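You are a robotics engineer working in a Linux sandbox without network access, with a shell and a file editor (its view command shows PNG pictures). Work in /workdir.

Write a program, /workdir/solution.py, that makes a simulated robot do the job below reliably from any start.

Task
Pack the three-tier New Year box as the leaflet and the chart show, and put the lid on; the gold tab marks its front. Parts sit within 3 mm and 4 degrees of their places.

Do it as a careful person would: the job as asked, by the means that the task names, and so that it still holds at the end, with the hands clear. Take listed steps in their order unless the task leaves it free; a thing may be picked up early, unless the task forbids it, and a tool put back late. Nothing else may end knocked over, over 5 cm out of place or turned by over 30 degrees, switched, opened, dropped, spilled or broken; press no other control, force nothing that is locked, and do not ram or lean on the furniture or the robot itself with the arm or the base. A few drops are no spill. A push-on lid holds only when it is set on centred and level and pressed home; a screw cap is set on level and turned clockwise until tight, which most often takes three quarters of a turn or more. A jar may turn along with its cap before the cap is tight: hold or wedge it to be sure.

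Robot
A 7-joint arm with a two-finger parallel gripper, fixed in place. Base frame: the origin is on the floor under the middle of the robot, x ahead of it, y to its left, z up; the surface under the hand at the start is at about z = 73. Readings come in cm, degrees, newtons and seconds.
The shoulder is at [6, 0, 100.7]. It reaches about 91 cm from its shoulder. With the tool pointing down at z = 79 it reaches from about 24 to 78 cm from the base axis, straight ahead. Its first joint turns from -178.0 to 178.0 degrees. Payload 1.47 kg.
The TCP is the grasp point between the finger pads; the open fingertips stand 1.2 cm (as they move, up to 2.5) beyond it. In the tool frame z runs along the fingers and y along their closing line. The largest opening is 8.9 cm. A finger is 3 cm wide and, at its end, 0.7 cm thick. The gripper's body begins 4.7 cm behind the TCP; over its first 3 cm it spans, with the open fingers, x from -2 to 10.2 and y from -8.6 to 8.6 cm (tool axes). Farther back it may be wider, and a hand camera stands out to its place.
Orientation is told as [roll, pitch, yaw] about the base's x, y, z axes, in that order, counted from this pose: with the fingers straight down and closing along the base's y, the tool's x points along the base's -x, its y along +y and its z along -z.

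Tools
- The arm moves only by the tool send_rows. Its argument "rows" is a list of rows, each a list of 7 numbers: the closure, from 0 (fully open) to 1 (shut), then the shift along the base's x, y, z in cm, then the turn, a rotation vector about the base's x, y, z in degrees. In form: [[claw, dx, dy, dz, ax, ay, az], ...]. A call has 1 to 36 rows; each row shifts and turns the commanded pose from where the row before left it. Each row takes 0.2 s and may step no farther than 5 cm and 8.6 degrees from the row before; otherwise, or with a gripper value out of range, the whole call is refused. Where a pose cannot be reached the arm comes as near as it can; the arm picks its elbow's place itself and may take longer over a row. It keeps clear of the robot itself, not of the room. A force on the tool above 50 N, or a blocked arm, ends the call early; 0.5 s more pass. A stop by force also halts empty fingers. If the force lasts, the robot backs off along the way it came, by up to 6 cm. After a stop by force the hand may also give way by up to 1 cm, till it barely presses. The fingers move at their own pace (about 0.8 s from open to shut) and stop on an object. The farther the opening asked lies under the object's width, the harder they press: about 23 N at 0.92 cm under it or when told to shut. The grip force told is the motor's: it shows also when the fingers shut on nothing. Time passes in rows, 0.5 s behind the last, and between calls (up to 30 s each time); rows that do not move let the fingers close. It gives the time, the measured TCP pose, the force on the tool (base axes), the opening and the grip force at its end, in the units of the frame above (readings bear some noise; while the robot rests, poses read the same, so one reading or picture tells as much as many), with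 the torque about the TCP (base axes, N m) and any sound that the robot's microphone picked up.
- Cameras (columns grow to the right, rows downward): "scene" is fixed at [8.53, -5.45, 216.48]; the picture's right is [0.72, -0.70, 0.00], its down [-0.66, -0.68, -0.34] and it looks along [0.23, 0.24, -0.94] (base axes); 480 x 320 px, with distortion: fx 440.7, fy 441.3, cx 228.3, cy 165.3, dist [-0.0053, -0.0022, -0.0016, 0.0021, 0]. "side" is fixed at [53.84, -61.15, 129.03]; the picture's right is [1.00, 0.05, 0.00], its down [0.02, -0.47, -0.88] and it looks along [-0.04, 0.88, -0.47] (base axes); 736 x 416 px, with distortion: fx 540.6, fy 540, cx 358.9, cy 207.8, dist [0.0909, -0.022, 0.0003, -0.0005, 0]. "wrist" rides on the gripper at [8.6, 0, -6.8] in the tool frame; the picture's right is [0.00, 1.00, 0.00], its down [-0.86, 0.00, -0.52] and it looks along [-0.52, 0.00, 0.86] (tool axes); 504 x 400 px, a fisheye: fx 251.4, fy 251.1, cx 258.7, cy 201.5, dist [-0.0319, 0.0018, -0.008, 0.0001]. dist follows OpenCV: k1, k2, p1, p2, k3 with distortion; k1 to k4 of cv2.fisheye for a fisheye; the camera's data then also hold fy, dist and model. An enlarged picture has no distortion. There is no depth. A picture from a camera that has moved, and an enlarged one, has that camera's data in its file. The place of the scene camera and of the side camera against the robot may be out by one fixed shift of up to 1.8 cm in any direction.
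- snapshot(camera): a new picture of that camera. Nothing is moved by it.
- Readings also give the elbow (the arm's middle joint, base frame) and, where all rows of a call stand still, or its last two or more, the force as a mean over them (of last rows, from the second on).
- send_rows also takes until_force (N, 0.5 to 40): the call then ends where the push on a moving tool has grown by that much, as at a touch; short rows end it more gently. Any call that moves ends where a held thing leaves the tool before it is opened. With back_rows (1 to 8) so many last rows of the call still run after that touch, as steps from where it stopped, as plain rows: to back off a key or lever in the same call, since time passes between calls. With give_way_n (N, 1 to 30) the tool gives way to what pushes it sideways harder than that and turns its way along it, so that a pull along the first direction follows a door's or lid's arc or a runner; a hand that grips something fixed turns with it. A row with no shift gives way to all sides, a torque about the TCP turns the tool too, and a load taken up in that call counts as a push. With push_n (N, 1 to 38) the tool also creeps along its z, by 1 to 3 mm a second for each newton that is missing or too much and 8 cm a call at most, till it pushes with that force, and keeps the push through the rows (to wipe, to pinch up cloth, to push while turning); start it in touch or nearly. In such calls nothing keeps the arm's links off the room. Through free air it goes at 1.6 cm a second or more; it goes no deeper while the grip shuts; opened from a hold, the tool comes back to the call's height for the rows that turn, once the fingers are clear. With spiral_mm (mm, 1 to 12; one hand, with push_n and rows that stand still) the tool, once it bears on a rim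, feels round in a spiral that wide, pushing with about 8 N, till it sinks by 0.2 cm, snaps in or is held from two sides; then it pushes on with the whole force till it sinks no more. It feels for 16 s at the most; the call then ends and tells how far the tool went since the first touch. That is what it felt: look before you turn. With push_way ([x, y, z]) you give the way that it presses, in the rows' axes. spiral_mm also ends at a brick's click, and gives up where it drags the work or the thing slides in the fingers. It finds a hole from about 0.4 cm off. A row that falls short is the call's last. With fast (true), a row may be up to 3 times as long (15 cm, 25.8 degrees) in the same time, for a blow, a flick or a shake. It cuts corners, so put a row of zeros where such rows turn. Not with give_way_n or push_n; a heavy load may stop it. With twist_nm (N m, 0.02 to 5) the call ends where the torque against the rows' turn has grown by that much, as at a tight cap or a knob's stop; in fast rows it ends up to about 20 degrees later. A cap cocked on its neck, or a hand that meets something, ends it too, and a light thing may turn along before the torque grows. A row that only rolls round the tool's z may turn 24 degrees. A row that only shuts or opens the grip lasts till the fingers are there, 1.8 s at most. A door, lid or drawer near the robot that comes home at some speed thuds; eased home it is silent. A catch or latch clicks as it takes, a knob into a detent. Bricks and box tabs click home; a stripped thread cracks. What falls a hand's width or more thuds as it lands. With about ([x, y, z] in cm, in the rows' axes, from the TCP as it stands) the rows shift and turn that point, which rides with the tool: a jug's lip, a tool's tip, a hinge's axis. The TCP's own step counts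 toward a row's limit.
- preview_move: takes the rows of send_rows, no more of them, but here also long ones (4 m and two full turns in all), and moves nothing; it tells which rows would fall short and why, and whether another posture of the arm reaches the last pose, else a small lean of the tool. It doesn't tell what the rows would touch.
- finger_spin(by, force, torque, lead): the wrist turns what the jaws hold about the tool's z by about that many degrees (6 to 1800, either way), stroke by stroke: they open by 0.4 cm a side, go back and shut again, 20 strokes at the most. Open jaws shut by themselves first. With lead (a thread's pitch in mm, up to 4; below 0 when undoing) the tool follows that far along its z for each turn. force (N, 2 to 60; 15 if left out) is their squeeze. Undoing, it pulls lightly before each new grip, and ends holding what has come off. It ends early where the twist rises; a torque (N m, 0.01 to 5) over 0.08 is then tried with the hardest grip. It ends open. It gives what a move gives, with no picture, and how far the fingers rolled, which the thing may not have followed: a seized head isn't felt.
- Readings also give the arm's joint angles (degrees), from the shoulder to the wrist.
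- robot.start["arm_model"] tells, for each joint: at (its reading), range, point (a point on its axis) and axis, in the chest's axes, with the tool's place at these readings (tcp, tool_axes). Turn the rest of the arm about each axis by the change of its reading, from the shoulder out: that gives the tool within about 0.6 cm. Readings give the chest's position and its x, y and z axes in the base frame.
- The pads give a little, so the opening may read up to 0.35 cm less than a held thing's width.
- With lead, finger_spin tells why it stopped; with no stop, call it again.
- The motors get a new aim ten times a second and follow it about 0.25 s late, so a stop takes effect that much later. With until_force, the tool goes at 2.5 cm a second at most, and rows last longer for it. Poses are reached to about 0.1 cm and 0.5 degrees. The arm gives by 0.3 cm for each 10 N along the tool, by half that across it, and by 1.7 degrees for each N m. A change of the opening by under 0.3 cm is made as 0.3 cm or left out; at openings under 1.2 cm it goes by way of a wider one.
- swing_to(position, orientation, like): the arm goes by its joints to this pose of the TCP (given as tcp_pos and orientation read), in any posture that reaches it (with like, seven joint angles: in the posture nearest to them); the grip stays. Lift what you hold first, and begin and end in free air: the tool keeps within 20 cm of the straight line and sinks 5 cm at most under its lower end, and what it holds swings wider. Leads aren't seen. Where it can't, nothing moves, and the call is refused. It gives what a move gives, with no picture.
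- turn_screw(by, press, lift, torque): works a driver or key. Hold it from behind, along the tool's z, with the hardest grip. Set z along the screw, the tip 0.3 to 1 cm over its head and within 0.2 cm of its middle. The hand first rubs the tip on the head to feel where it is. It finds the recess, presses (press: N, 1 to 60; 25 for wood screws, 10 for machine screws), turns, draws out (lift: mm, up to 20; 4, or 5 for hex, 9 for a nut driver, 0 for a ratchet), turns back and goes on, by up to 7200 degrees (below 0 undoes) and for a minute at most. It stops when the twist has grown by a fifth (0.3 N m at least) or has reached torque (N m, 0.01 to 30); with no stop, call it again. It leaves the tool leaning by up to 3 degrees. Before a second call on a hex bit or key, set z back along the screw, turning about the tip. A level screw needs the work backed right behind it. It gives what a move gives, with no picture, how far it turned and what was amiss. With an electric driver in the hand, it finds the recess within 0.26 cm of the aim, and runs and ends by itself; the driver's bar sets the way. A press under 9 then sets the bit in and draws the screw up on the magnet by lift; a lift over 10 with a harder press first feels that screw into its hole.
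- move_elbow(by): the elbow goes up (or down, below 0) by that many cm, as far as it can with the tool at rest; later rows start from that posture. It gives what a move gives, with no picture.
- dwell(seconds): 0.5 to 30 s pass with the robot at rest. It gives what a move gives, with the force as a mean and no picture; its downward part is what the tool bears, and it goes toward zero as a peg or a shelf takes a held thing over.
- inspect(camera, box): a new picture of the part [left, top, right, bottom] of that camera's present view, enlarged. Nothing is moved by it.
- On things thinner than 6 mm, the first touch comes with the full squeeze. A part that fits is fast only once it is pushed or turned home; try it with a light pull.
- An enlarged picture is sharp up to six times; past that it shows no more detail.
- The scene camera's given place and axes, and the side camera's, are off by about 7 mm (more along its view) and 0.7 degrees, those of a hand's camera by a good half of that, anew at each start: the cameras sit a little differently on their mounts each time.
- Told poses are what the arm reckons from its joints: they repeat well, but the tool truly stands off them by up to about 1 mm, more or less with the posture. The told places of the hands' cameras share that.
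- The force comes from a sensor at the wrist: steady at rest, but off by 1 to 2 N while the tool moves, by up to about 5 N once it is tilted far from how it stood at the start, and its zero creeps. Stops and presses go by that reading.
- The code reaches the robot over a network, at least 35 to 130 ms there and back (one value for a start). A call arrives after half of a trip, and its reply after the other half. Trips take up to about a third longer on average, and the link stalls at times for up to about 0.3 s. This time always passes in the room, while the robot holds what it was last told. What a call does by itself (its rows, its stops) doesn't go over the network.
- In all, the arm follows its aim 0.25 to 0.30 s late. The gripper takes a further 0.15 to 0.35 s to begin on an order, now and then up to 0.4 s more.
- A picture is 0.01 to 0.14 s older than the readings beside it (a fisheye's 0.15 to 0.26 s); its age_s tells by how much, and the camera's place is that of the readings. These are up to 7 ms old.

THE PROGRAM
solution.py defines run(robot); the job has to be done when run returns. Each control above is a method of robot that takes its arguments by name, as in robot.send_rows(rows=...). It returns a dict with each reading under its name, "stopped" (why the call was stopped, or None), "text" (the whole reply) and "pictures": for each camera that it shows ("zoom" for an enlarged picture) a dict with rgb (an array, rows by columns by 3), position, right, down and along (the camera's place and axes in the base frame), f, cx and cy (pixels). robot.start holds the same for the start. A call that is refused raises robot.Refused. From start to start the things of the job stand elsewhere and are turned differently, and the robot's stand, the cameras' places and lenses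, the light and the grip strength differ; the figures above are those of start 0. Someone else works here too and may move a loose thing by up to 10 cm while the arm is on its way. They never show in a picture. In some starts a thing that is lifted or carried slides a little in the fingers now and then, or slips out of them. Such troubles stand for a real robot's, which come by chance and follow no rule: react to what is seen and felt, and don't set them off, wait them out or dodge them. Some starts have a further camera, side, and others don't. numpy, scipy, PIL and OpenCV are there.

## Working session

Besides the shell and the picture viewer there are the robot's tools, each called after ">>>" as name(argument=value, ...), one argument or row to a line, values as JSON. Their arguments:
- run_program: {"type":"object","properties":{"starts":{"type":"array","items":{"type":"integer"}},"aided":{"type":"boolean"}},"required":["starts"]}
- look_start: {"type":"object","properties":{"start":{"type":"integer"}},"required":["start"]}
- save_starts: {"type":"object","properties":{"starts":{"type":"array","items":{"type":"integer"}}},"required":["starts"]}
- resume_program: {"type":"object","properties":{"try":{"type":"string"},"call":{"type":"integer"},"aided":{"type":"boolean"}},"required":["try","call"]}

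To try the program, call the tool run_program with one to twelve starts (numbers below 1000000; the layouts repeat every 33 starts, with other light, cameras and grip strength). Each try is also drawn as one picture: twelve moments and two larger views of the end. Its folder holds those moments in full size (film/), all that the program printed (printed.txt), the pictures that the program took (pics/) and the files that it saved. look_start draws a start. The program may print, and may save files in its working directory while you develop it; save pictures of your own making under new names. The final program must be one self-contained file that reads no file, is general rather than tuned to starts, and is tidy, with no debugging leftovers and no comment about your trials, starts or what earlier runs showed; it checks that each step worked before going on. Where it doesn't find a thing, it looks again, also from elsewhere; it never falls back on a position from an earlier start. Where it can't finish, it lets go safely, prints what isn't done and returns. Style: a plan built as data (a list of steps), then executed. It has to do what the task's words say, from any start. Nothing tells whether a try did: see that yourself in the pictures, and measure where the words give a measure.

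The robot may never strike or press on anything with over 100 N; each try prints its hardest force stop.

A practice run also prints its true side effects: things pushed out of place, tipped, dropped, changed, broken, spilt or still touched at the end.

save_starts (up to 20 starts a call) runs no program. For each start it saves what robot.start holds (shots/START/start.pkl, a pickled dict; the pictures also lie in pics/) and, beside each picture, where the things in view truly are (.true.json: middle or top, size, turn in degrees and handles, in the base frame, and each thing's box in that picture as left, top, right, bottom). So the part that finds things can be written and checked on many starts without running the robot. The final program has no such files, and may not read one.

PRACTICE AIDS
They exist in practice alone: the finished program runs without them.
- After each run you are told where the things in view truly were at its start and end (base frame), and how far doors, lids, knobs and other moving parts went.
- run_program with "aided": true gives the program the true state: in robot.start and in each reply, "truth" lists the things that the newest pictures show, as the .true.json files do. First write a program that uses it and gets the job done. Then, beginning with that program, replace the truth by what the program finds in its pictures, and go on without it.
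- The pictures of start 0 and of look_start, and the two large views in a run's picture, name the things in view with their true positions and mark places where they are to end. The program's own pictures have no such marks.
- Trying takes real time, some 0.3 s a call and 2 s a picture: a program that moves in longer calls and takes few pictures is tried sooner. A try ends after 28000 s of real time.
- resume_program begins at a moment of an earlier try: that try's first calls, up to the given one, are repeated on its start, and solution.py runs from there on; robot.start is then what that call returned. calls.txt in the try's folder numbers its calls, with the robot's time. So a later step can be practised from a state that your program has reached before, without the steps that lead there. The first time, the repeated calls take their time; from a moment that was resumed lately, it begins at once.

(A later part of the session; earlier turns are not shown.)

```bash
cat > src/60_hand.py <<'E'
# ---------------------------------------------------------------- moving about


class Hand:
    """Takes the hand, and what it holds, about the scene."""

    def __init__(self, robot, scene):
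        self.robot, self.scene = robot, scene
        self.arm = Arm(robot)
        self.camera = Camera(robot, self.arm)
        self.held = self.in_hand = None

    @property
    def pose(self):
        return self.arm.pose

    def body(self, hand):
        """The corners of the hand and of what it holds, at a hand pose."""
        points = hand_corners(hand, self.arm.gap)
        return np.r_[points, self.held.hull(pose=hand @ self.in_hand)] if self.held else points

    def follow(self, poses, **options):
        """Goes through the poses and keeps track of the held part. Tells whether it got through unstopped."""
        through = self.arm.follow(poses, **options)
        if self.held:
            self.held.pose = self.pose @ self.in_hand
            if abs(self.arm.gap - self.held.width) > 0.25:
                part, self.held = self.held, None
                raise Dropped(f"the {part.name} slipped out of the fingers")
        return through

    def go(self, poses):
        if not self.follow(poses):
            raise Trouble(f"the arm {self.arm.stopped}")
        if np.linalg.norm(self.pose[:3, 3] - poses[-1][:3, 3]) > 0.6:
            raise Trouble("the arm fell short of its goal")

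    def slide(self, goal, pace=1.5):
        self.go(self.arm.line(goal, pace))

    def rise(self, by, pace=1.0):
        self.slide(within_reach(shifted(self.pose, UP * by)), pace)

    def lower(self, goal, pace, force):
        """Comes straight down on a goal until it is there or feels something. Tells how high over it it stopped."""
        start = raised(goal, self.pose[2, 3])
        self.follow([start] + self.arm.line(goal, pace, start), until_force=force)
        return self.pose[2, 3] - goal[2, 3]

    def travel(self, goal):
        """Up, across and down to a hand pose."""
        if apart(goal[:3, 3], self.pose[:3, 3]) < 1.0 and angle_between(goal, self.pose) < 3:
            return self.slide(goal)
        hang = max(pose[2, 3] - self.body(pose)[:, 2].min() for pose in (self.pose, goal))
        height = self.scene.height(without=self.held) + hang + 2.5
        if not self.held and abs(self.arm.joints[2]) > 45:
            self.slide(within_reach(raised(self.pose, height)), 2.0)
            self.square_up()
        start, end = (within_reach(raised(pose, height)) for pose in (self.pose, goal))
        across = [self.off_papers(within_reach(pose)) for pose in self.arm.arc(end, 3.0 if self.held else 4.0, start)]
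        self.go(self.arm.line(start, 2.0) + across + self.arm.line(goal, 2.0, end))

    def off_papers(self, hand):
        depth = self.scene.in_papers(self.body(hand))
        return shifted(hand, -self.scene.papers[0][0] * (1, 1, 0) * depth) if depth else hand

    def square_up(self):
        try:
            self.arm.square_up()
        except self.robot.Refused:
            pass

    def look(self, pose, points=None):
        """A picture from a hand pose, enlarged round the points if there are any."""
        self.travel(pose)
        return self.camera.wide() if points is None else self.camera.close(points)

    def take(self, part, grip):
        """Picks a part up, after a last look from straight over the grip."""
        self.arm.set_opening(grip.opening)
        pose, support = part.refine(self.look(within_reach(shifted(part.pose @ grip.hand, UP * 5)), part.hull(1.2)))
        if support < part.sure:
            raise NotThere(f"the {part.name} is not where it was")
        part.pose = pose
        if self.lower(pose @ grip.hand, 0.35, 4.0) > 0.5:
            raise Trouble(f"the fingers met something beside the {part.name}")
        self.arm.move_fingers(part.width - 0.7)
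        if abs(self.arm.gap - part.width) > 0.25:
            raise Trouble(f"the fingers did not get hold of the {part.name}")
        self.held, self.in_hand = part, np.linalg.inv(self.pose) @ pose
        self.in_hand[1, 3] -= (self.in_hand @ grip.hand)[1, 3]
        self.rise(4.5, 0.75)

    def holding(self, pose):
        """The hand pose that puts the held part at a pose."""
        return pose @ np.linalg.inv(self.in_hand)

    def see_held(self, view):
        """Measures how the held part sits in the fingers."""
        part = self.held
        pose, support = fit(part, [view], part.pose, part.play)
        if support > 0.45:
            part.pose, self.in_hand = pose, np.linalg.inv(view.hand) @ pose

    def let_go(self, opening, height):
        """Opens and draws the fingertips up to a height."""
        self.held = None
        self.arm.move_fingers(opening)
        self.rise(max(1.0, height - self.body(self.pose)[:, 2].min()))
E
python3 - <<'E'
s=open('/workdir/src/00_head.py').read()
s=s.rstrip()+'''


class Dropped(NotThere):
    """The held part has left the fingers."""
'''
open('/workdir/src/00_head.py','w').write(s)
E
cat > src/70_finder.py <<'E'
# ---------------------------------------------------------------- finding the parts


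class Finder:
    """Looks for the parts and enters them in the scene."""

    def __init__(self, hand):
        self.hand, self.scene = hand, hand.scene
        self.views, self.surveys = [], 0

    def survey(self):
        """Pictures of the whole table, from other places each time."""
        shift = (0, 9, -7)[self.surveys % 3]
        places = [(angle, 63) for angle in np.linspace(-45, 90, 7)] + [(angle, 41) for angle in np.linspace(90, -45, 6)]
        self.views = [self.hand.look(overlook(angle + shift, radius)) for angle, radius in places]
        self.surveys += 1
        return self.views

    def candidates(self, kind, views, count):
        """The likeliest poses of a kind of part, away from the parts that are known."""
        eyes = np.array([view.eye for view in views])
        middle = (eyes.min(0) + eyes.max(0)) / 2
        sheet = Sheet(frame((*middle[:2], kind.level)), np.ptp(eyes, axis=0).max() / 2 + 36, 0.25)
        allowed = np.any([sheet.distance_from(eye) < 32 for eye in eyes], axis=0) & (sheet.distance_from(SHOULDER) > 18)
        breadth = np.abs(kind("").hull(pose=frame())[:, :2]).min()
        for part in self.scene.others(None):
            allowed &= part.distance_to(sheet.points) > 0.7 * breadth
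        layers = kind.layers(sheet.laid_out(views), sheet.cell)
        return [pose for _, pose in sheet.best_places(layers, kind.stencil, kind.yaws, allowed, count, 1.7 * breadth)]

    def checked(self, kind, guesses):
        """Those of the guesses that a close look bears out, each as a part with the picture of it."""
        for guess in guesses:
            part = kind("", guess)
            view = self.hand.look(over(part.position), part.hull(1.5))
            part.pose, support = part.measure([view])
            if support >= kind.sure and all(other.distance_to(part.position) > 1 for other in self.scene.others(None)):
                yield part, view

    def find_box(self):
        """Finds the footed tier and its front, and calibrates the camera on it."""
        for _ in range(4):
            views, tiers = self.survey(), []
            for guess in self.candidates(Tier, views, 3):
                nearest = sorted(views, key=lambda view: apart(view.eye, guess[:3, 3]))[:3]
                tiers.append(fit(Tier(""), nearest, shifted(guess, UP * 0.4), (1, 1, 1.5, 0, 0, 5), (1.0, 0.6, 0.3, 0.2)))
            pose, _ = max(tiers, key=lambda tier: (tier[1] > 0.4, tier[0][2, 3]))
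            box = BottomTier("bottom tier", frame((*pose[:2, 3], BottomTier.level), yaw=yaw_of(pose)))
            views = [self.hand.look(pose, box.hull(1.5)) for pose in self.poses_round(box)]
            if calibrate(self.hand.camera, box, views) > 0.75 and box.face_front(views) > 0.3:
                self.scene.parts[box.name] = box
                self.scene.packed.append(box)
                return
            self.hand.camera.error = np.zeros(6)
        raise Trouble("the bottom tier with its gold tab was not found")

    @staticmethod
    def poses_round(box):
        """For each side of the box, a hand pose over its middle and one that shows that side's foot."""
        angle, poses = azimuth(box.position), []
        for roll in sorted(wrap(angle - yaw_of(box.pose) - side) for side in (0, 90, 180, 270)):
            heading = angle - np.clip(roll, -135, 135)
            outside = box.position + toward(angle - roll) * 13.5 - toward(heading) * 8.65
            poses += [hand_at(box.position + UP * 7, heading), hand_at(outside + UP * 15, heading)]
        return [within_reach(pose) for pose in poses]

    def find(self, parts, near=None):
        """Finds some parts, first round a place if one is given, then all over the table."""
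        for part in parts:
            part.pose = None
        for attempt in range(4):
            views = self.survey() if attempt else self.views if near is None else [self.hand.look(over(near))]
            for kind in (Tier, Lid, Rack, Tray, Cup):
                missing = [part for part in parts if type(part) is kind and part.pose is None]
                if missing and kind is Cup:
                    self.find_cups(missing, views)
                elif missing:
                    for part, (found, _) in zip(missing, self.checked(kind, self.candidates(kind, views, len(missing) + 2))):
                        part.pose = found.pose
            if all(part.pose is not None for part in parts):
                return
        raise Trouble("not found: " + ", ".join(part.name for part in parts if part.pose is None))

    def find_cups(self, missing, views):
        """Looks at likely places until the missing cups are among those seen. Others seen there have been moved."""
        loose = [part for part in self.scene.parts.values() if isinstance(part, Cup) and part not in self.scene.packed]
        poses, costs, pairs = [], [], []
        for cup, view in self.checked(Cup, self.candidates(Cup, views, len(missing) + 8)):
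            if any(apart(cup.position, pose[:3, 3]) < 3 for pose in poses):
                continue
            unlike = cup.unlikeness(view)
            poses.append(cup.pose)
            costs.append([min(unlike[part.name], 1.0) for part in loose])
            pairs = [(loose[column], poses[row], costs[row][column]) for row, column in zip(*linear_sum_assignment(costs))]
            if all(any(part is found and cost < 0.55 for found, _, cost in pairs) for part in missing):
                break
        for part, pose, cost in pairs:
            if cost < (0.75 if part in missing else 0.4):
                part.pose = pose

    def spare_places(self, part):
        """Level, empty places for a part, well within reach and among the other parts, so that they are on the table."""
        sheet = Sheet(frame((*SHOULDER[:2], TABLE + 0.5)), 72, 0.25)
        spread = np.concatenate([other.hull() for other in self.scene.parts.values()] + self.scene.spread)
        inside = np.zeros(sheet.points.shape[:2], np.uint8)
        cv2.fillConvexPoly(inside, cv2.convexHull(np.int32((spread[:, :2] - sheet.points[0, 0, :2]) / sheet.cell)), 1)
        half = np.abs(part.hull(pose=frame())).max(0)[:2]
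        radius = sheet.distance_from(SHOULDER)
        allowed = (cv2.distanceTransform(inside, cv2.DIST_L2, 3) * sheet.cell > half.max()) & (radius > 34) & (radius < 62)
        taken = np.any([other.distance_to(sheet.points) < 1.5 for other in self.scene.others(None)], axis=0)
        busy = np.maximum(slopes(sheet.laid_out(self.views), sheet.cell, 0.3)[0], taken)

        def footprint(x, y):
            return [-mean_over(np.hypot(np.maximum(abs(x) - half[0], 0), np.maximum(abs(y) - half[1], 0)) < 1.5)]

        places = sheet.best_places([busy], footprint, part.yaws, allowed, 15, 3.0)
        return [(-score, shifted(pose, UP * (TABLE - pose[2, 3] - part.hull(pose=frame())[:, 2].min()))) for score, pose in places]
E
cat > src/80_packer.py <<'E'
# ---------------------------------------------------------------- packing

FULL_HEIGHT = BottomTier.level + 2 * Tier.seat


class Packer:
    """Carries out the steps of the plan."""

    def __init__(self, robot):
        self.scene = Scene()
        self.hand = Hand(robot, self.scene)
        self.finder = Finder(self.hand)

    def find_parts(self):
        self.hand.square_up()
        self.finder.find_box()
        rack = Rack("rack")
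        parts = [Tier("middle tier"), Tier("top tier"), Lid("lid"), rack, Tray("prawn tray")] + [Cup(food) for food in Cup.foods]
        self.scene.parts.update({part.name: part for part in parts})
        self.finder.find(parts)
        self.scene.parts.update({part.name: part for part in rack.dividers()})
        self.scene.spread = [part.hull() for part in parts]
        self.scene.place_papers(yaw_of(rack.pose) + 90)

    def clear_round_box(self):
        """Brings out what would be out of the hand's reach beside the grown box."""
        for part in self.scene.others(None):
            if part.rough_grips and part not in self.scene.packed and not self.handy(part, part.pose):
                self.keep_trying(part, self.make_handy)

    def pack(self, name, x=0.0, y=0.0, yaw=0.0):
        part = self.scene.parts[name]
        places = [frame((x, y, part.seat), yaw=yaw + extra) for extra in range(0, 360, max(part.period, 90))]
        self.keep_trying(part, self.put_in, places)
        self.scene.packed.append(part)

    def keep_trying(self, part, action, *details):
        for attempt in range(8):
            try:
                return action(part, *details)
            except Trouble as trouble:
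                print(f"{part.name}: {trouble}")
                self.recover(part, trouble)
        raise Trouble(f"too many goes at the {part.name}")

    def recover(self, part, trouble):
        """Frees the hand after a trouble, and finds the part again if it is lost."""
        self.free_hand()
        if isinstance(trouble, NotThere):
            self.finder.find([part], self.source[:3, 3] if isinstance(trouble, Dropped) else part.position)

    def free_hand(self):
        hand = self.hand
        if hand.held:
            self.set_down(self.source)
        else:
            hand.let_go(hand.arm.gap + 0.6, self.scene.height() + 1.0)

    def handy(self, part, pose):
        """Whether a part at a pose stands level and can be gripped for packing, even once the box has grown."""
        return tilt_of(pose) < 6 and bool(self.scene.ways_to_grip(part, part.grips, self.scene.obstacles(part, FULL_HEIGHT), pose))

    def examine(self, part):
        """Measures a small part's height and lean from two sides."""
        obstacles = self.scene.obstacles(part)
        ways = self.scene.ways_to_grip(part, part.grips, obstacles) or self.scene.ways_to_grip(part, part.rough_grips, obstacles)
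        if not ways:
            raise NotThere(f"there is no room to grip the {part.name}")
        hands = [stance @ grip.hand for cost, grip, stance in ways if cost < ways[0][0] + 2.5]
        other = max(hands, key=lambda hand: min(angle_between(hand, hands[0]), 100.0))
        self.hand.arm.set_opening(ways[0][1].opening)
        views = [self.hand.look(within_reach(shifted(hand, UP * up)), part.hull(1.5)) for hand, up in ((other, 11), (hands[0], 7))]
        pose, support = part.measure(views)
        if support < part.sure:
            raise NotThere(f"the {part.name} is not where it was")
        part.pose = pose if tilt_of(pose) > 4 else frame(pose[:3, 3], yaw=yaw_of(pose))

    def take(self, part, grip, stance):
        part.pose = self.source = stance
        self.hand.take(part, grip)

    def set_down(self, pose):
        """Stands the held part at a place on the table or on the board."""
        hand, part = self.hand, self.hand.held
        goal = hand.holding(pose)
        hand.travel(within_reach(shifted(goal, UP * 4.5)))
        hand.lower(shifted(goal, -UP * 0.5), 0.2, 3.0)
        hand.let_go(part.width + 1.2, part.hull()[:, 2].max() + 1.0)

    def make_handy(self, part):
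        """Brings a part that is far off, aslant or hemmed in to a spare place."""
        self.examine(part)
        if self.handy(part, part.pose):
            return
        obstacles = self.scene.obstacles(part)
        ways = self.scene.ways_to_grip(part, part.rough_grips, obstacles)
        if not ways:
            raise Trouble(f"there is no room to grip the {part.name}")
        _, grip, stance = ways[0]
        options = [(30 * busy + cost, pose) for busy, place in self.finder.spare_places(part) if self.handy(part, place)
                   for cost, _, pose in self.scene.ways_to_grip(part, [grip], obstacles, place)[:1]]
        if not options:
            raise Trouble(f"there is no spare place for the {part.name}")
        self.take(part, grip, stance)
        self.set_down(min(options, key=lambda option: option[0])[1])

    def put_in(self, part, places):
        """Takes a part to its place in the top tier; places holds the poses there that are as good as each other."""
        scene, tier = self.scene, self.scene.top_tier
        if part.rough_grips:
            self.examine(part)
            if tilt_of(part.pose) > 6 or not scene.ways_to_grip(part, part.grips, scene.obstacles(part)):
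                self.make_handy(part)
                self.examine(part)
        options = []
        for cost, grip, stance in scene.ways_to_grip(part, part.grips, scene.obstacles(part))[:12]:
            hands = [(tier.pose @ place @ part.slant @ grip.hand, place) for place in places]
            options += [(cost + scene.cost(hand, part.parting, np.zeros((0, 3))), grip, stance, place) for hand, place in hands]
        cost, grip, stance, place = min(options, key=lambda option: option[0], default=(math.inf,) * 4)
        if cost == math.inf:
            raise Trouble(f"there is no way to grip the {part.name}")
        self.take(part, grip, stance)
        self.insert(part, place)
        self.verify(part, place)

    def goal(self, place):
        """The hand pose in which the held part is at its place."""
        return self.hand.holding(self.scene.top_tier.pose @ place @ self.hand.held.slant)

    def hovering(self, place):
        goal = self.goal(place)
        return shifted(goal, UP * (self.scene.top_tier.position[2] + 1.2 - self.hand.body(goal)[:, 2].min()))

    def see_box(self, view):
        """Measures the top tier anew. Tells whether it is about where it was."""
        tier = self.scene.top_tier
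        level = BottomTier.level + Tier.seat * (sum(isinstance(part, Tier) for part in self.scene.packed) - 1)
        pose, support = fit(tier, [view], frame((*tier.position[:2], level), yaw=yaw_of(tier.pose)), (0.4, 0.4, 0.15, 0, 0, 2))
        if support > 0.5:
            self.scene.move_box(pose)
        return support > 0.5

    def aim(self, part, place):
        """Hovers over the box and measures it and the held part in one picture."""
        hover = self.hovering(place)
        view = self.hand.look(shifted(hover, -toward(heading_and_lean(hover)[0]) * part.aside))
        if part.play:
            self.hand.see_held(view)
        if not self.see_box(view.without(part.hull(0.15))):
            raise Trouble("the box is not where it was")

    def insert(self, part, place):
        hand = self.hand
        for attempt in range(4):
            self.aim(part, place)
            hand.slide(self.hovering(place), 1.0)
            goal = self.goal(place)
            high = hand.lower(shifted(goal, -UP * 0.4), 0.2, 3.0) - 0.4
            if high < part.leeway:
                break
            print(f"{part.name}: stopped {high:.2f} high")
            hand.slide(raised(hand.pose, self.hovering(place)[2, 3]), 0.5)
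        else:
            raise Trouble(f"the {part.name} does not go in")
        if part.press:
            hand.lower(shifted(hand.pose, -UP * 0.8), 0.1, part.press)
        hand.let_go(part.parting, max(self.scene.top_tier.position[2], part.hull()[:, 2].max()) + 1.0)

    def verify(self, part, place):
        """Checks by eye that a part sits at its place."""
        hand, tier = self.hand, self.scene.top_tier
        part.pose = tier.pose @ place
        heading = heading_and_lean(hand.pose)[0]
        height = max(tier.position[2], part.position[2]) + 9
        view = hand.look(within_reach(hand_at((*(part.position - 3 * toward(heading))[:2], height), heading)))
        if not part.aside:
            self.see_box(view)
            part.pose = tier.pose @ place
            view = hand.camera.close(part.hull(1.2))
        pose, support = part.refine(view)
        off = np.linalg.inv(tier.pose @ place) @ pose
        print(f"{part.name}: off {np.round(off[:3, 3], 2)} turn {np.round(turn_of(off[:3, :3]), 1)} support {support:.2f}")
        if isinstance(part, Tier):
            part.pose = turned(pose, -yaw_of(place))
E
cat > src/90_plan.py <<'E'
# ---------------------------------------------------------------- the plan

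# Places are in the box as seen from the gold tab: x to the right, y to the back.
LEFT, RIGHT, FRONT, BACK = -3.73, 3.73, -3.73, 3.73
DIAGONAL = 45

PLAN = [
    ("find the parts", Packer.find_parts, ()),
    ("bottom tier: divider from left to right", Packer.pack, ("first lower divider", 0, 0, 0)),
    ("bottom tier: divider from front to back", Packer.pack, ("first crossing divider", 0, 0, 90)),
    ("bottom tier: taro", Packer.pack, ("taro", LEFT, BACK, DIAGONAL)),
    ("bottom tier: carrot", Packer.pack, ("carrot", RIGHT, BACK, DIAGONAL)),
    ("bottom tier: lotus root", Packer.pack, ("lotus root", LEFT, FRONT, DIAGONAL)),
    ("bottom tier: kelp roll", Packer.pack, ("kelp roll", RIGHT, FRONT, DIAGONAL)),
    ("make room round the box", Packer.clear_round_box, ()),
    ("middle tier on", Packer.pack, ("middle tier",)),
    ("middle tier: divider from left to right", Packer.pack, ("second lower divider", 0, 0, 0)),
    ("middle tier: divider from front to back", Packer.pack, ("second crossing divider", 0, 0, 90)),
    ("middle tier: black beans", Packer.pack, ("black bean", LEFT, BACK, DIAGONAL)),
    ("middle tier: chestnuts", Packer.pack, ("chestnut", RIGHT, BACK, DIAGONAL)),
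    ("middle tier: green beans", Packer.pack, ("green bean", LEFT, FRONT, DIAGONAL)),
    ("middle tier: salmon roe", Packer.pack, ("salmon roe", RIGHT, FRONT, DIAGONAL)),
    ("top tier on", Packer.pack, ("top tier",)),
    ("top tier: divider from left to right", Packer.pack, ("third lower divider", 0, 0, 0)),
    ("top tier: short divider in the front half", Packer.pack, ("short divider", 0, -3.2, 90)),
    ("top tier: prawns", Packer.pack, ("prawn tray", 0, BACK, 0)),
    ("top tier: fish cake", Packer.pack, ("fish cake", LEFT, FRONT, DIAGONAL)),
    ("top tier: egg roll", Packer.pack, ("egg roll", RIGHT, FRONT, DIAGONAL)),
    ("lid on", Packer.pack, ("lid",)),
]


def run(robot):
    packer = Packer(robot)
    for index, (title, action, details) in enumerate(PLAN):
        try:
            action(packer, *details)
        except Trouble as trouble:
            print(f"Stopped: {trouble}. Not done: " + "; ".join(title for title, _, _ in PLAN[index:]))
            break
        print("done:", title)
    packer.free_hand()
E
cat > dev/debug.py <<'E'
# ---- development prints
np.set_printoptions(precision=2, suppress=True, linewidth=200)
_fit0 = fit
_DBG = []
def _call(): return len(_REC.log) - 1 if _REC else -1
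def _wrap(cls, name):
    f = cls.__dict__[name]
    def g(self, *a, **k):
        old = self.pose.copy(); pose, sup = r = f(self, *a, **k); d = np.linalg.inv(old) @ pose
        print(f"   [{_call()}] {name} {type(self).__name__} {self.name}: at {pose[:3,3]} yaw {yaw_of(pose):.1f} tilt {tilt_of(pose):.1f} d {d[:3,3]} sup {sup:.2f}")
        _REC.log[-1][2].setdefault("dbg", []).append((name, type(self).__name__, self.name, old, pose, sup))
        return r
    setattr(cls, name, g)
for _c in (Part, Rack, Cup, Tray):
    for _n in ("measure", "refine"):
        if _n in _c.__dict__: _wrap(_c, _n)
def fit(part, views, guess, freedom, *a):
    pose, sup = _fit0(part, views, guess, freedom, *a)
    import sys as _s; who = _s._getframe(1).f_code.co_name
    if who in ("see_held", "see_box"):
        d = np.linalg.inv(guess) @ pose
        print(f"   [{_call()}] {who} {part.name}: at {pose[:3,3]} yaw {yaw_of(pose):.2f} d {d[:3,3]} {turn_of(d[:3,:3])} sup {sup:.2f}")
        _REC.log[-1][2].setdefault("dbg", []).append((who, type(part).__name__, part.name, guess, pose, sup))
    return pose, sup
_cal0 = calibrate
def calibrate(camera, part, views):
    s = _cal0(camera, part, views); print(f"   [{_call()}] calibrate {s:.2f} {camera.error} {part.position} {yaw_of(part.pose):.1f}")
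    _REC.log[-1][2]["camera_error"] = camera.error.copy(); return s
_lower0 = Hand.lower
def _lower(self, goal, pace, force):
    r = _lower0(self, goal, pace, force); d = np.linalg.inv(goal) @ self.pose
    print(f"   [{_call()}] lower f{force}: {r:.2f} over; side {d[:2,3]} {turn_of(d[:3,:3])} F {self.arm.force} M {self.arm.moment} roll {polar(goal)[3]:.0f} {'STOP' if self.arm.stopped else ''}")
    return r
Hand.lower = _lower
_unl0 = Cup.unlikeness
def _unl(self, view):
    u = _unl0(self, view); print("      ", [(k, round(v, 2)) for k, v in sorted(u.items(), key=lambda e: e[1])[:2]]); return u
Cup.unlikeness = _unl
E
python3 - <<'E'
s=open('/workdir/dev/harness.py').read()
s=s.replace('''if r.get("stopped"): print''','''if r.get("stopped") and "as was asked" not in r["stopped"]: print''')
open('/workdir/dev/harness.py','w').write(s)
E
sed -i 's/        self.papers = \[\]/        self.papers = []\n        self.spread = []/' src/50_room.py
dev/build.sh dev/debug.py && wc -l solution.py
cat > dev/t20.py <<'E'
from off import *
import time
np.set_printoptions(precision=2,suppress=True,linewidth=200)
for s in range(23):
    L=load(survey_run(s)); T=things(L); sc=Scene(); n=0
    for t in T:
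        nm=t['name']; c=t['centre']; n+=1
        if 'footed' in nm: p=BottomTier('bottom',frame((*c[:2],80),yaw=t['yaw'])); sc.packed.append(p)
        elif 'tier' in nm: p=Tier(f'tier{n}',frame((*c[:2],78.8),yaw=t['yaw']))
        elif 'lid' in nm: p=Lid('lid',frame((*c[:2],74.15),yaw=t['yaw']))
        elif 'short' in nm: p=ShortDivider('short',frame((*c[:2],77.4),yaw=t['yaw'])); back=t['yaw']+90
        elif 'divider' in nm: p=CrossDivider(f'div{n}',frame((*c[:2],77.4),yaw=t['yaw']))
        else: p=Cup(nm,frame((*c[:2],c[2]+0.85)))
        sc.parts[p.name]=p
    sc.place_papers(back); line=f'{s:2d} back {back:.0f}'; t0=time.time()
    for p in sc.parts.values():
        if p in sc.packed: continue
        O=sc.obstacles(p,FULL_HEIGHT); w=sc.ways_to_grip(p,p.grips,O)
        if not w:
            w=sc.ways_to_grip(p,p.rough_grips,sc.obstacles(p)); line+=f' | {p.name} r{apart(p.position,SHOULDER):.0f} ROUGH '+(f'{w[0][0]:.1f} lean {tilt_of(w[0][1].hand):.0f}' if w else 'NONE')
        elif w[0][0]>1.5 or isinstance(p,Lid): line+=f' | {p.name} r{apart(p.position,SHOULDER):.0f} {w[0][0]:.1f} lean {tilt_of(w[0][1].hand):.0f}'
    print(line,'%.1fs'%(time.time()-t0))
E
cd dev && python3 t20.py
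```

```text
1473 solution.py
 0 back 41 | lid r77 1.3 lean 20 | short r50 1.8 lean 0 | taro cup r76 ROUGH 1.8 lean 24 | kelp roll cup r74 ROUGH 0.9 lean 12 | black bean cup r35 2.8 lean 0 | chestnut cup r73 ROUGH 0.8 lean 12 0.4s
 1 back 0 | lid r75 0.8 lean 12 | short r50 1.7 lean 0 | chestnut cup r31 3.4 lean 0 0.3s
 2 back 42 | lid r76 0.9 lean 12 | short r53 1.8 lean 0 | taro cup r82 ROUGH 2.3 lean 34 | carrot cup r73 ROUGH 0.8 lean 12 0.3s
 3 back -4 | lid r74 1.0 lean 12 | short r52 1.9 lean 0 | taro cup r75 ROUGH 0.8 lean 12 | black bean cup r53 ROUGH 0.4 lean 0 0.4s
 4 back 2 | lid r75 0.9 lean 12 | short r52 1.7 lean 0 | black bean cup r46 ROUGH 0.4 lean 0 | chestnut cup r64 4.2 lean 0 0.5s
 5 back 6 | lid r67 0.1 lean 0 | div7 r54 1.5 lean 0 | short r47 1.8 lean 0 0.3s
 6 back 40 | lid r70 0.2 lean 0 | short r53 1.5 lean 0 | kelp roll cup r78 ROUGH 1.6 lean 24 | black bean cup r73 ROUGH 0.8 lean 12 | chestnut cup r64 ROUGH 0.0 lean 0 0.5s
 7 back -1 | lid r76 1.5 lean 20 | short r61 1.6 lean 0 0.2s
 8 back 45 | lid r69 0.1 lean 0 | short r49 1.7 lean 0 | taro cup r83 ROUGH 2.3 lean 34 0.3s
 9 back 4 | lid r65 0.1 lean 0 | short r46 1.7 lean 0 | carrot cup r59 1.8 lean 0 0.3s
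10 back 48 | lid r77 1.5 lean 20 | short r53 1.7 lean 0 | lotus root cup r68 1.8 lean 0 | kelp roll cup r78 ROUGH 1.6 lean 24 0.3s
11 back 54 | lid r76 1.5 lean 20 | div6 r61 1.6 lean 0 | div7 r58 1.6 lean 0 | short r51 1.9 lean 0 0.3s
12 back 1 | lid r77 1.5 lean 20 | short r62 1.7 lean 0 0.3s
13 back 45 | lid r76 0.9 lean 12 | short r54 1.7 lean 0 | kelp roll cup r74 ROUGH 0.8 lean 12 | black bean cup r74 ROUGH 0.8 lean 12 0.3s
14 back 3 | lid r66 0.1 lean 0 | short r44 1.7 lean 0 | kelp roll cup r75 ROUGH 0.8 lean 12 0.3s
15 back 11 | lid r79 2.1 lean 28 | short r61 1.8 lean 0 0.3s
16 back 46 | lid r77 1.5 lean 20 | div8 r60 1.5 lean 0 | div9 r58 1.5 lean 0 | short r56 1.6 lean 0 0.3s
17 back 8 | lid r76 1.5 lean 20 | short r58 1.8 lean 0 | kelp roll cup r73 ROUGH 0.8 lean 12 0.4s
18 back 53 | lid r69 0.1 lean 0 | div8 r55 1.5 lean 0 | short r51 1.7 lean 0 | taro cup r42 2.6 lean 0 | kelp roll cup r73 ROUGH 0.8 lean 12 0.4s
19 back 6 | lid r75 1.0 lean 12 | div5 r60 1.5 lean 0 | div6 r58 1.5 lean 0 | short r50 1.8 lean 0 | taro cup r73 ROUGH 0.8 lean 12 0.3s
20 back 0 | lid r66 0.1 lean 0 | short r39 1.8 lean 0 | taro cup r44 3.8 lean 0 | carrot cup r86 ROUGH 2.8 lean 42 0.3s
21 back -5 | lid r76 1.5 lean 20 | short r59 1.6 lean 0 0.3s
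22 back 42 | lid r70 0.1 lean 0 | short r48 1.8 lean 0 | kelp roll cup r74 ROUGH 0.8 lean 12 | black bean cup r33 3.9 lean 0 | chestnut cup r72 ROUGH 0.8 lean 12 0.4s
```

>>> run_program(
  starts=[1,9],
  aided=true,
)

```text
start 1: the program ran to its end; ended at 950 s after 508 calls; force stops 0; side effects: feast half on the floor; picture: runs/015_start1/film.png
truly, at the start (base frame, cm): footed bottom tier middle [51.4, 0.7, 76.5], turned -86.0 degrees; lacquer tier middle [41.7, 20.9, 75.9], turned -80.0 degrees; lacquer tier middle [63.7, 23.5, 75.9], turned 167.0 degrees; lacquer lid middle [62.1, 49.1, 74.6], turned 116.0 degrees; long divider middle [48.9, 41.6, 75.6], turned -90.0 degrees; long divider middle [45.9, 41.6, 75.6], turned -90.0 degrees; long divider middle [42.9, 41.6, 75.6], turned -90.0 degrees; long divider middle [39.9, 41.6, 75.6], turned -90.0 degrees; long divider middle [36.9, 41.5, 75.6], turned -90.0 degrees; short divider middle [33.9, 41.7, 75.6], turned -90.0 degrees; taro cup middle [36.4, -36.7, 74.8], turned 2.0 degrees; carrot cup middle [73.3, -23.3, 74.8], turned 3.0 degrees; lotus root cup middle [52.1, -15.6, 75.8], turned 16.0 degrees; kelp roll cup middle [60.4, -43.8, 75.8], turned 40.0 degrees; black bean cup middle [34.1, -17.4, 74.8], turned 35.0 degrees; chestnut cup middle [36.5, -1.6, 74.8], turned 79.0 degrees
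truly, at the end (base frame, cm): footed bottom tier middle [51.4, 0.7, 76.5], turned -86.0 degrees; lacquer tier middle [52.0, 0.9, 87.5], turned -86.0 degrees; lacquer tier middle [51.9, 0.8, 82.3], turned -176.0 degrees; lacquer lid middle [62.1, 49.1, 74.6], turned 116.0 degrees; long divider middle [51.8, 0.8, 76.9], turned 94.0 degrees; long divider middle [51.9, 0.7, 82.1], turned 93.0 degrees; long divider middle [52.0, 0.8, 87.3], turned 94.0 degrees; long divider middle [51.8, 0.7, 76.9], turned -176.0 degrees; long divider middle [51.9, 0.8, 82.1], turned -177.0 degrees; short divider middle [23.1, 51.4, 0.2], turned -67.0 degrees; taro cup middle [55.3, 4.8, 76.9], turned 97.0 degrees; carrot cup middle [55.8, -2.7, 76.9], turned 22.0 degrees; lotus root cup middle [47.9, 4.3, 76.9], turned 109.0 degrees; kelp roll cup middle [48.4, -3.3, 76.9], turned 44.0 degrees; black bean cup middle [55.4, 4.8, 82.1], turned 114.0 degrees; chestnut cup middle [55.9, -2.9, 82.1], turned 173.0 degrees

start 9: the program ran to its end; ended at 918 s after 454 calls; force stops 0; side effects: none; picture: runs/015_start9/film.png
truly, at the start (base frame, cm): footed bottom tier middle [49.7, 0.8, 76.5], turned -175.0 degrees; lacquer tier middle [35.9, 22.6, 75.9], turned -92.0 degrees; lacquer tier middle [55.0, 21.2, 75.9], turned -88.0 degrees; lacquer lid middle [57.3, 39.2, 74.6], turned -86.0 degrees; long divider middle [43.8, 41.2, 75.6], turned -86.0 degrees; long divider middle [40.8, 41.0, 75.6], turned -86.0 degrees; long divider middle [37.8, 40.8, 75.6], turned -86.0 degrees; long divider middle [34.8, 40.6, 75.6], turned -86.0 degrees; long divider middle [31.8, 40.3, 75.6], turned -86.0 degrees; short divider middle [28.8, 40.3, 75.6], turned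 -86.0 degrees; taro cup middle [29.7, -28.8, 74.8], turned -135.0 degrees; carrot cup middle [64.6, -7.6, 74.8], turned -92.0 degrees; lotus root cup middle [33.8, -2.9, 74.8], turned 34.0 degrees; kelp roll cup middle [58.6, -22.0, 75.8], turned 70.0 degrees; black bean cup middle [30.1, -12.6, 74.8], turned -8.0 degrees; chestnut cup middle [47.1, -32.8, 75.8], turned 33.0 degrees
truly, at the end (base frame, cm): footed bottom tier middle [49.7, 0.8, 76.5], turned -175.0 degrees; lacquer tier middle [49.8, 0.3, 82.3], turned -85.0 degrees; lacquer tier middle [49.8, 0.4, 87.5], turned -85.0 degrees; lacquer lid middle [49.9, 0.4, 91.4], turned -85.0 degrees; long divider middle [49.8, 0.4, 76.9], turned -175.0 degrees; long divider middle [49.8, 0.3, 82.1], turned -175.0 degrees; long divider middle [49.9, 0.4, 87.3], turned -175.0 degrees; long divider middle [49.8, 0.3, 76.9], turned 95.0 degrees; long divider middle [49.8, 0.3, 82.1], turned 95.0 degrees; short divider middle [49.6, 3.5, 87.3], turned -85.0 degrees; taro cup middle [53.9, -3.1, 76.9], turned -129.0 degrees; carrot cup middle [46.5, -3.8, 76.9], turned -86.0 degrees; lotus root cup middle [53.1, 4.3, 76.9], turned -6.0 degrees; kelp roll cup middle [45.8, 3.6, 76.9], turned 61.0 degrees; black bean cup middle [54.0, -3.1, 82.1], turned -17.0 degrees; chestnut cup middle [46.5, -3.9, 82.1], turned 38.0 degrees
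```

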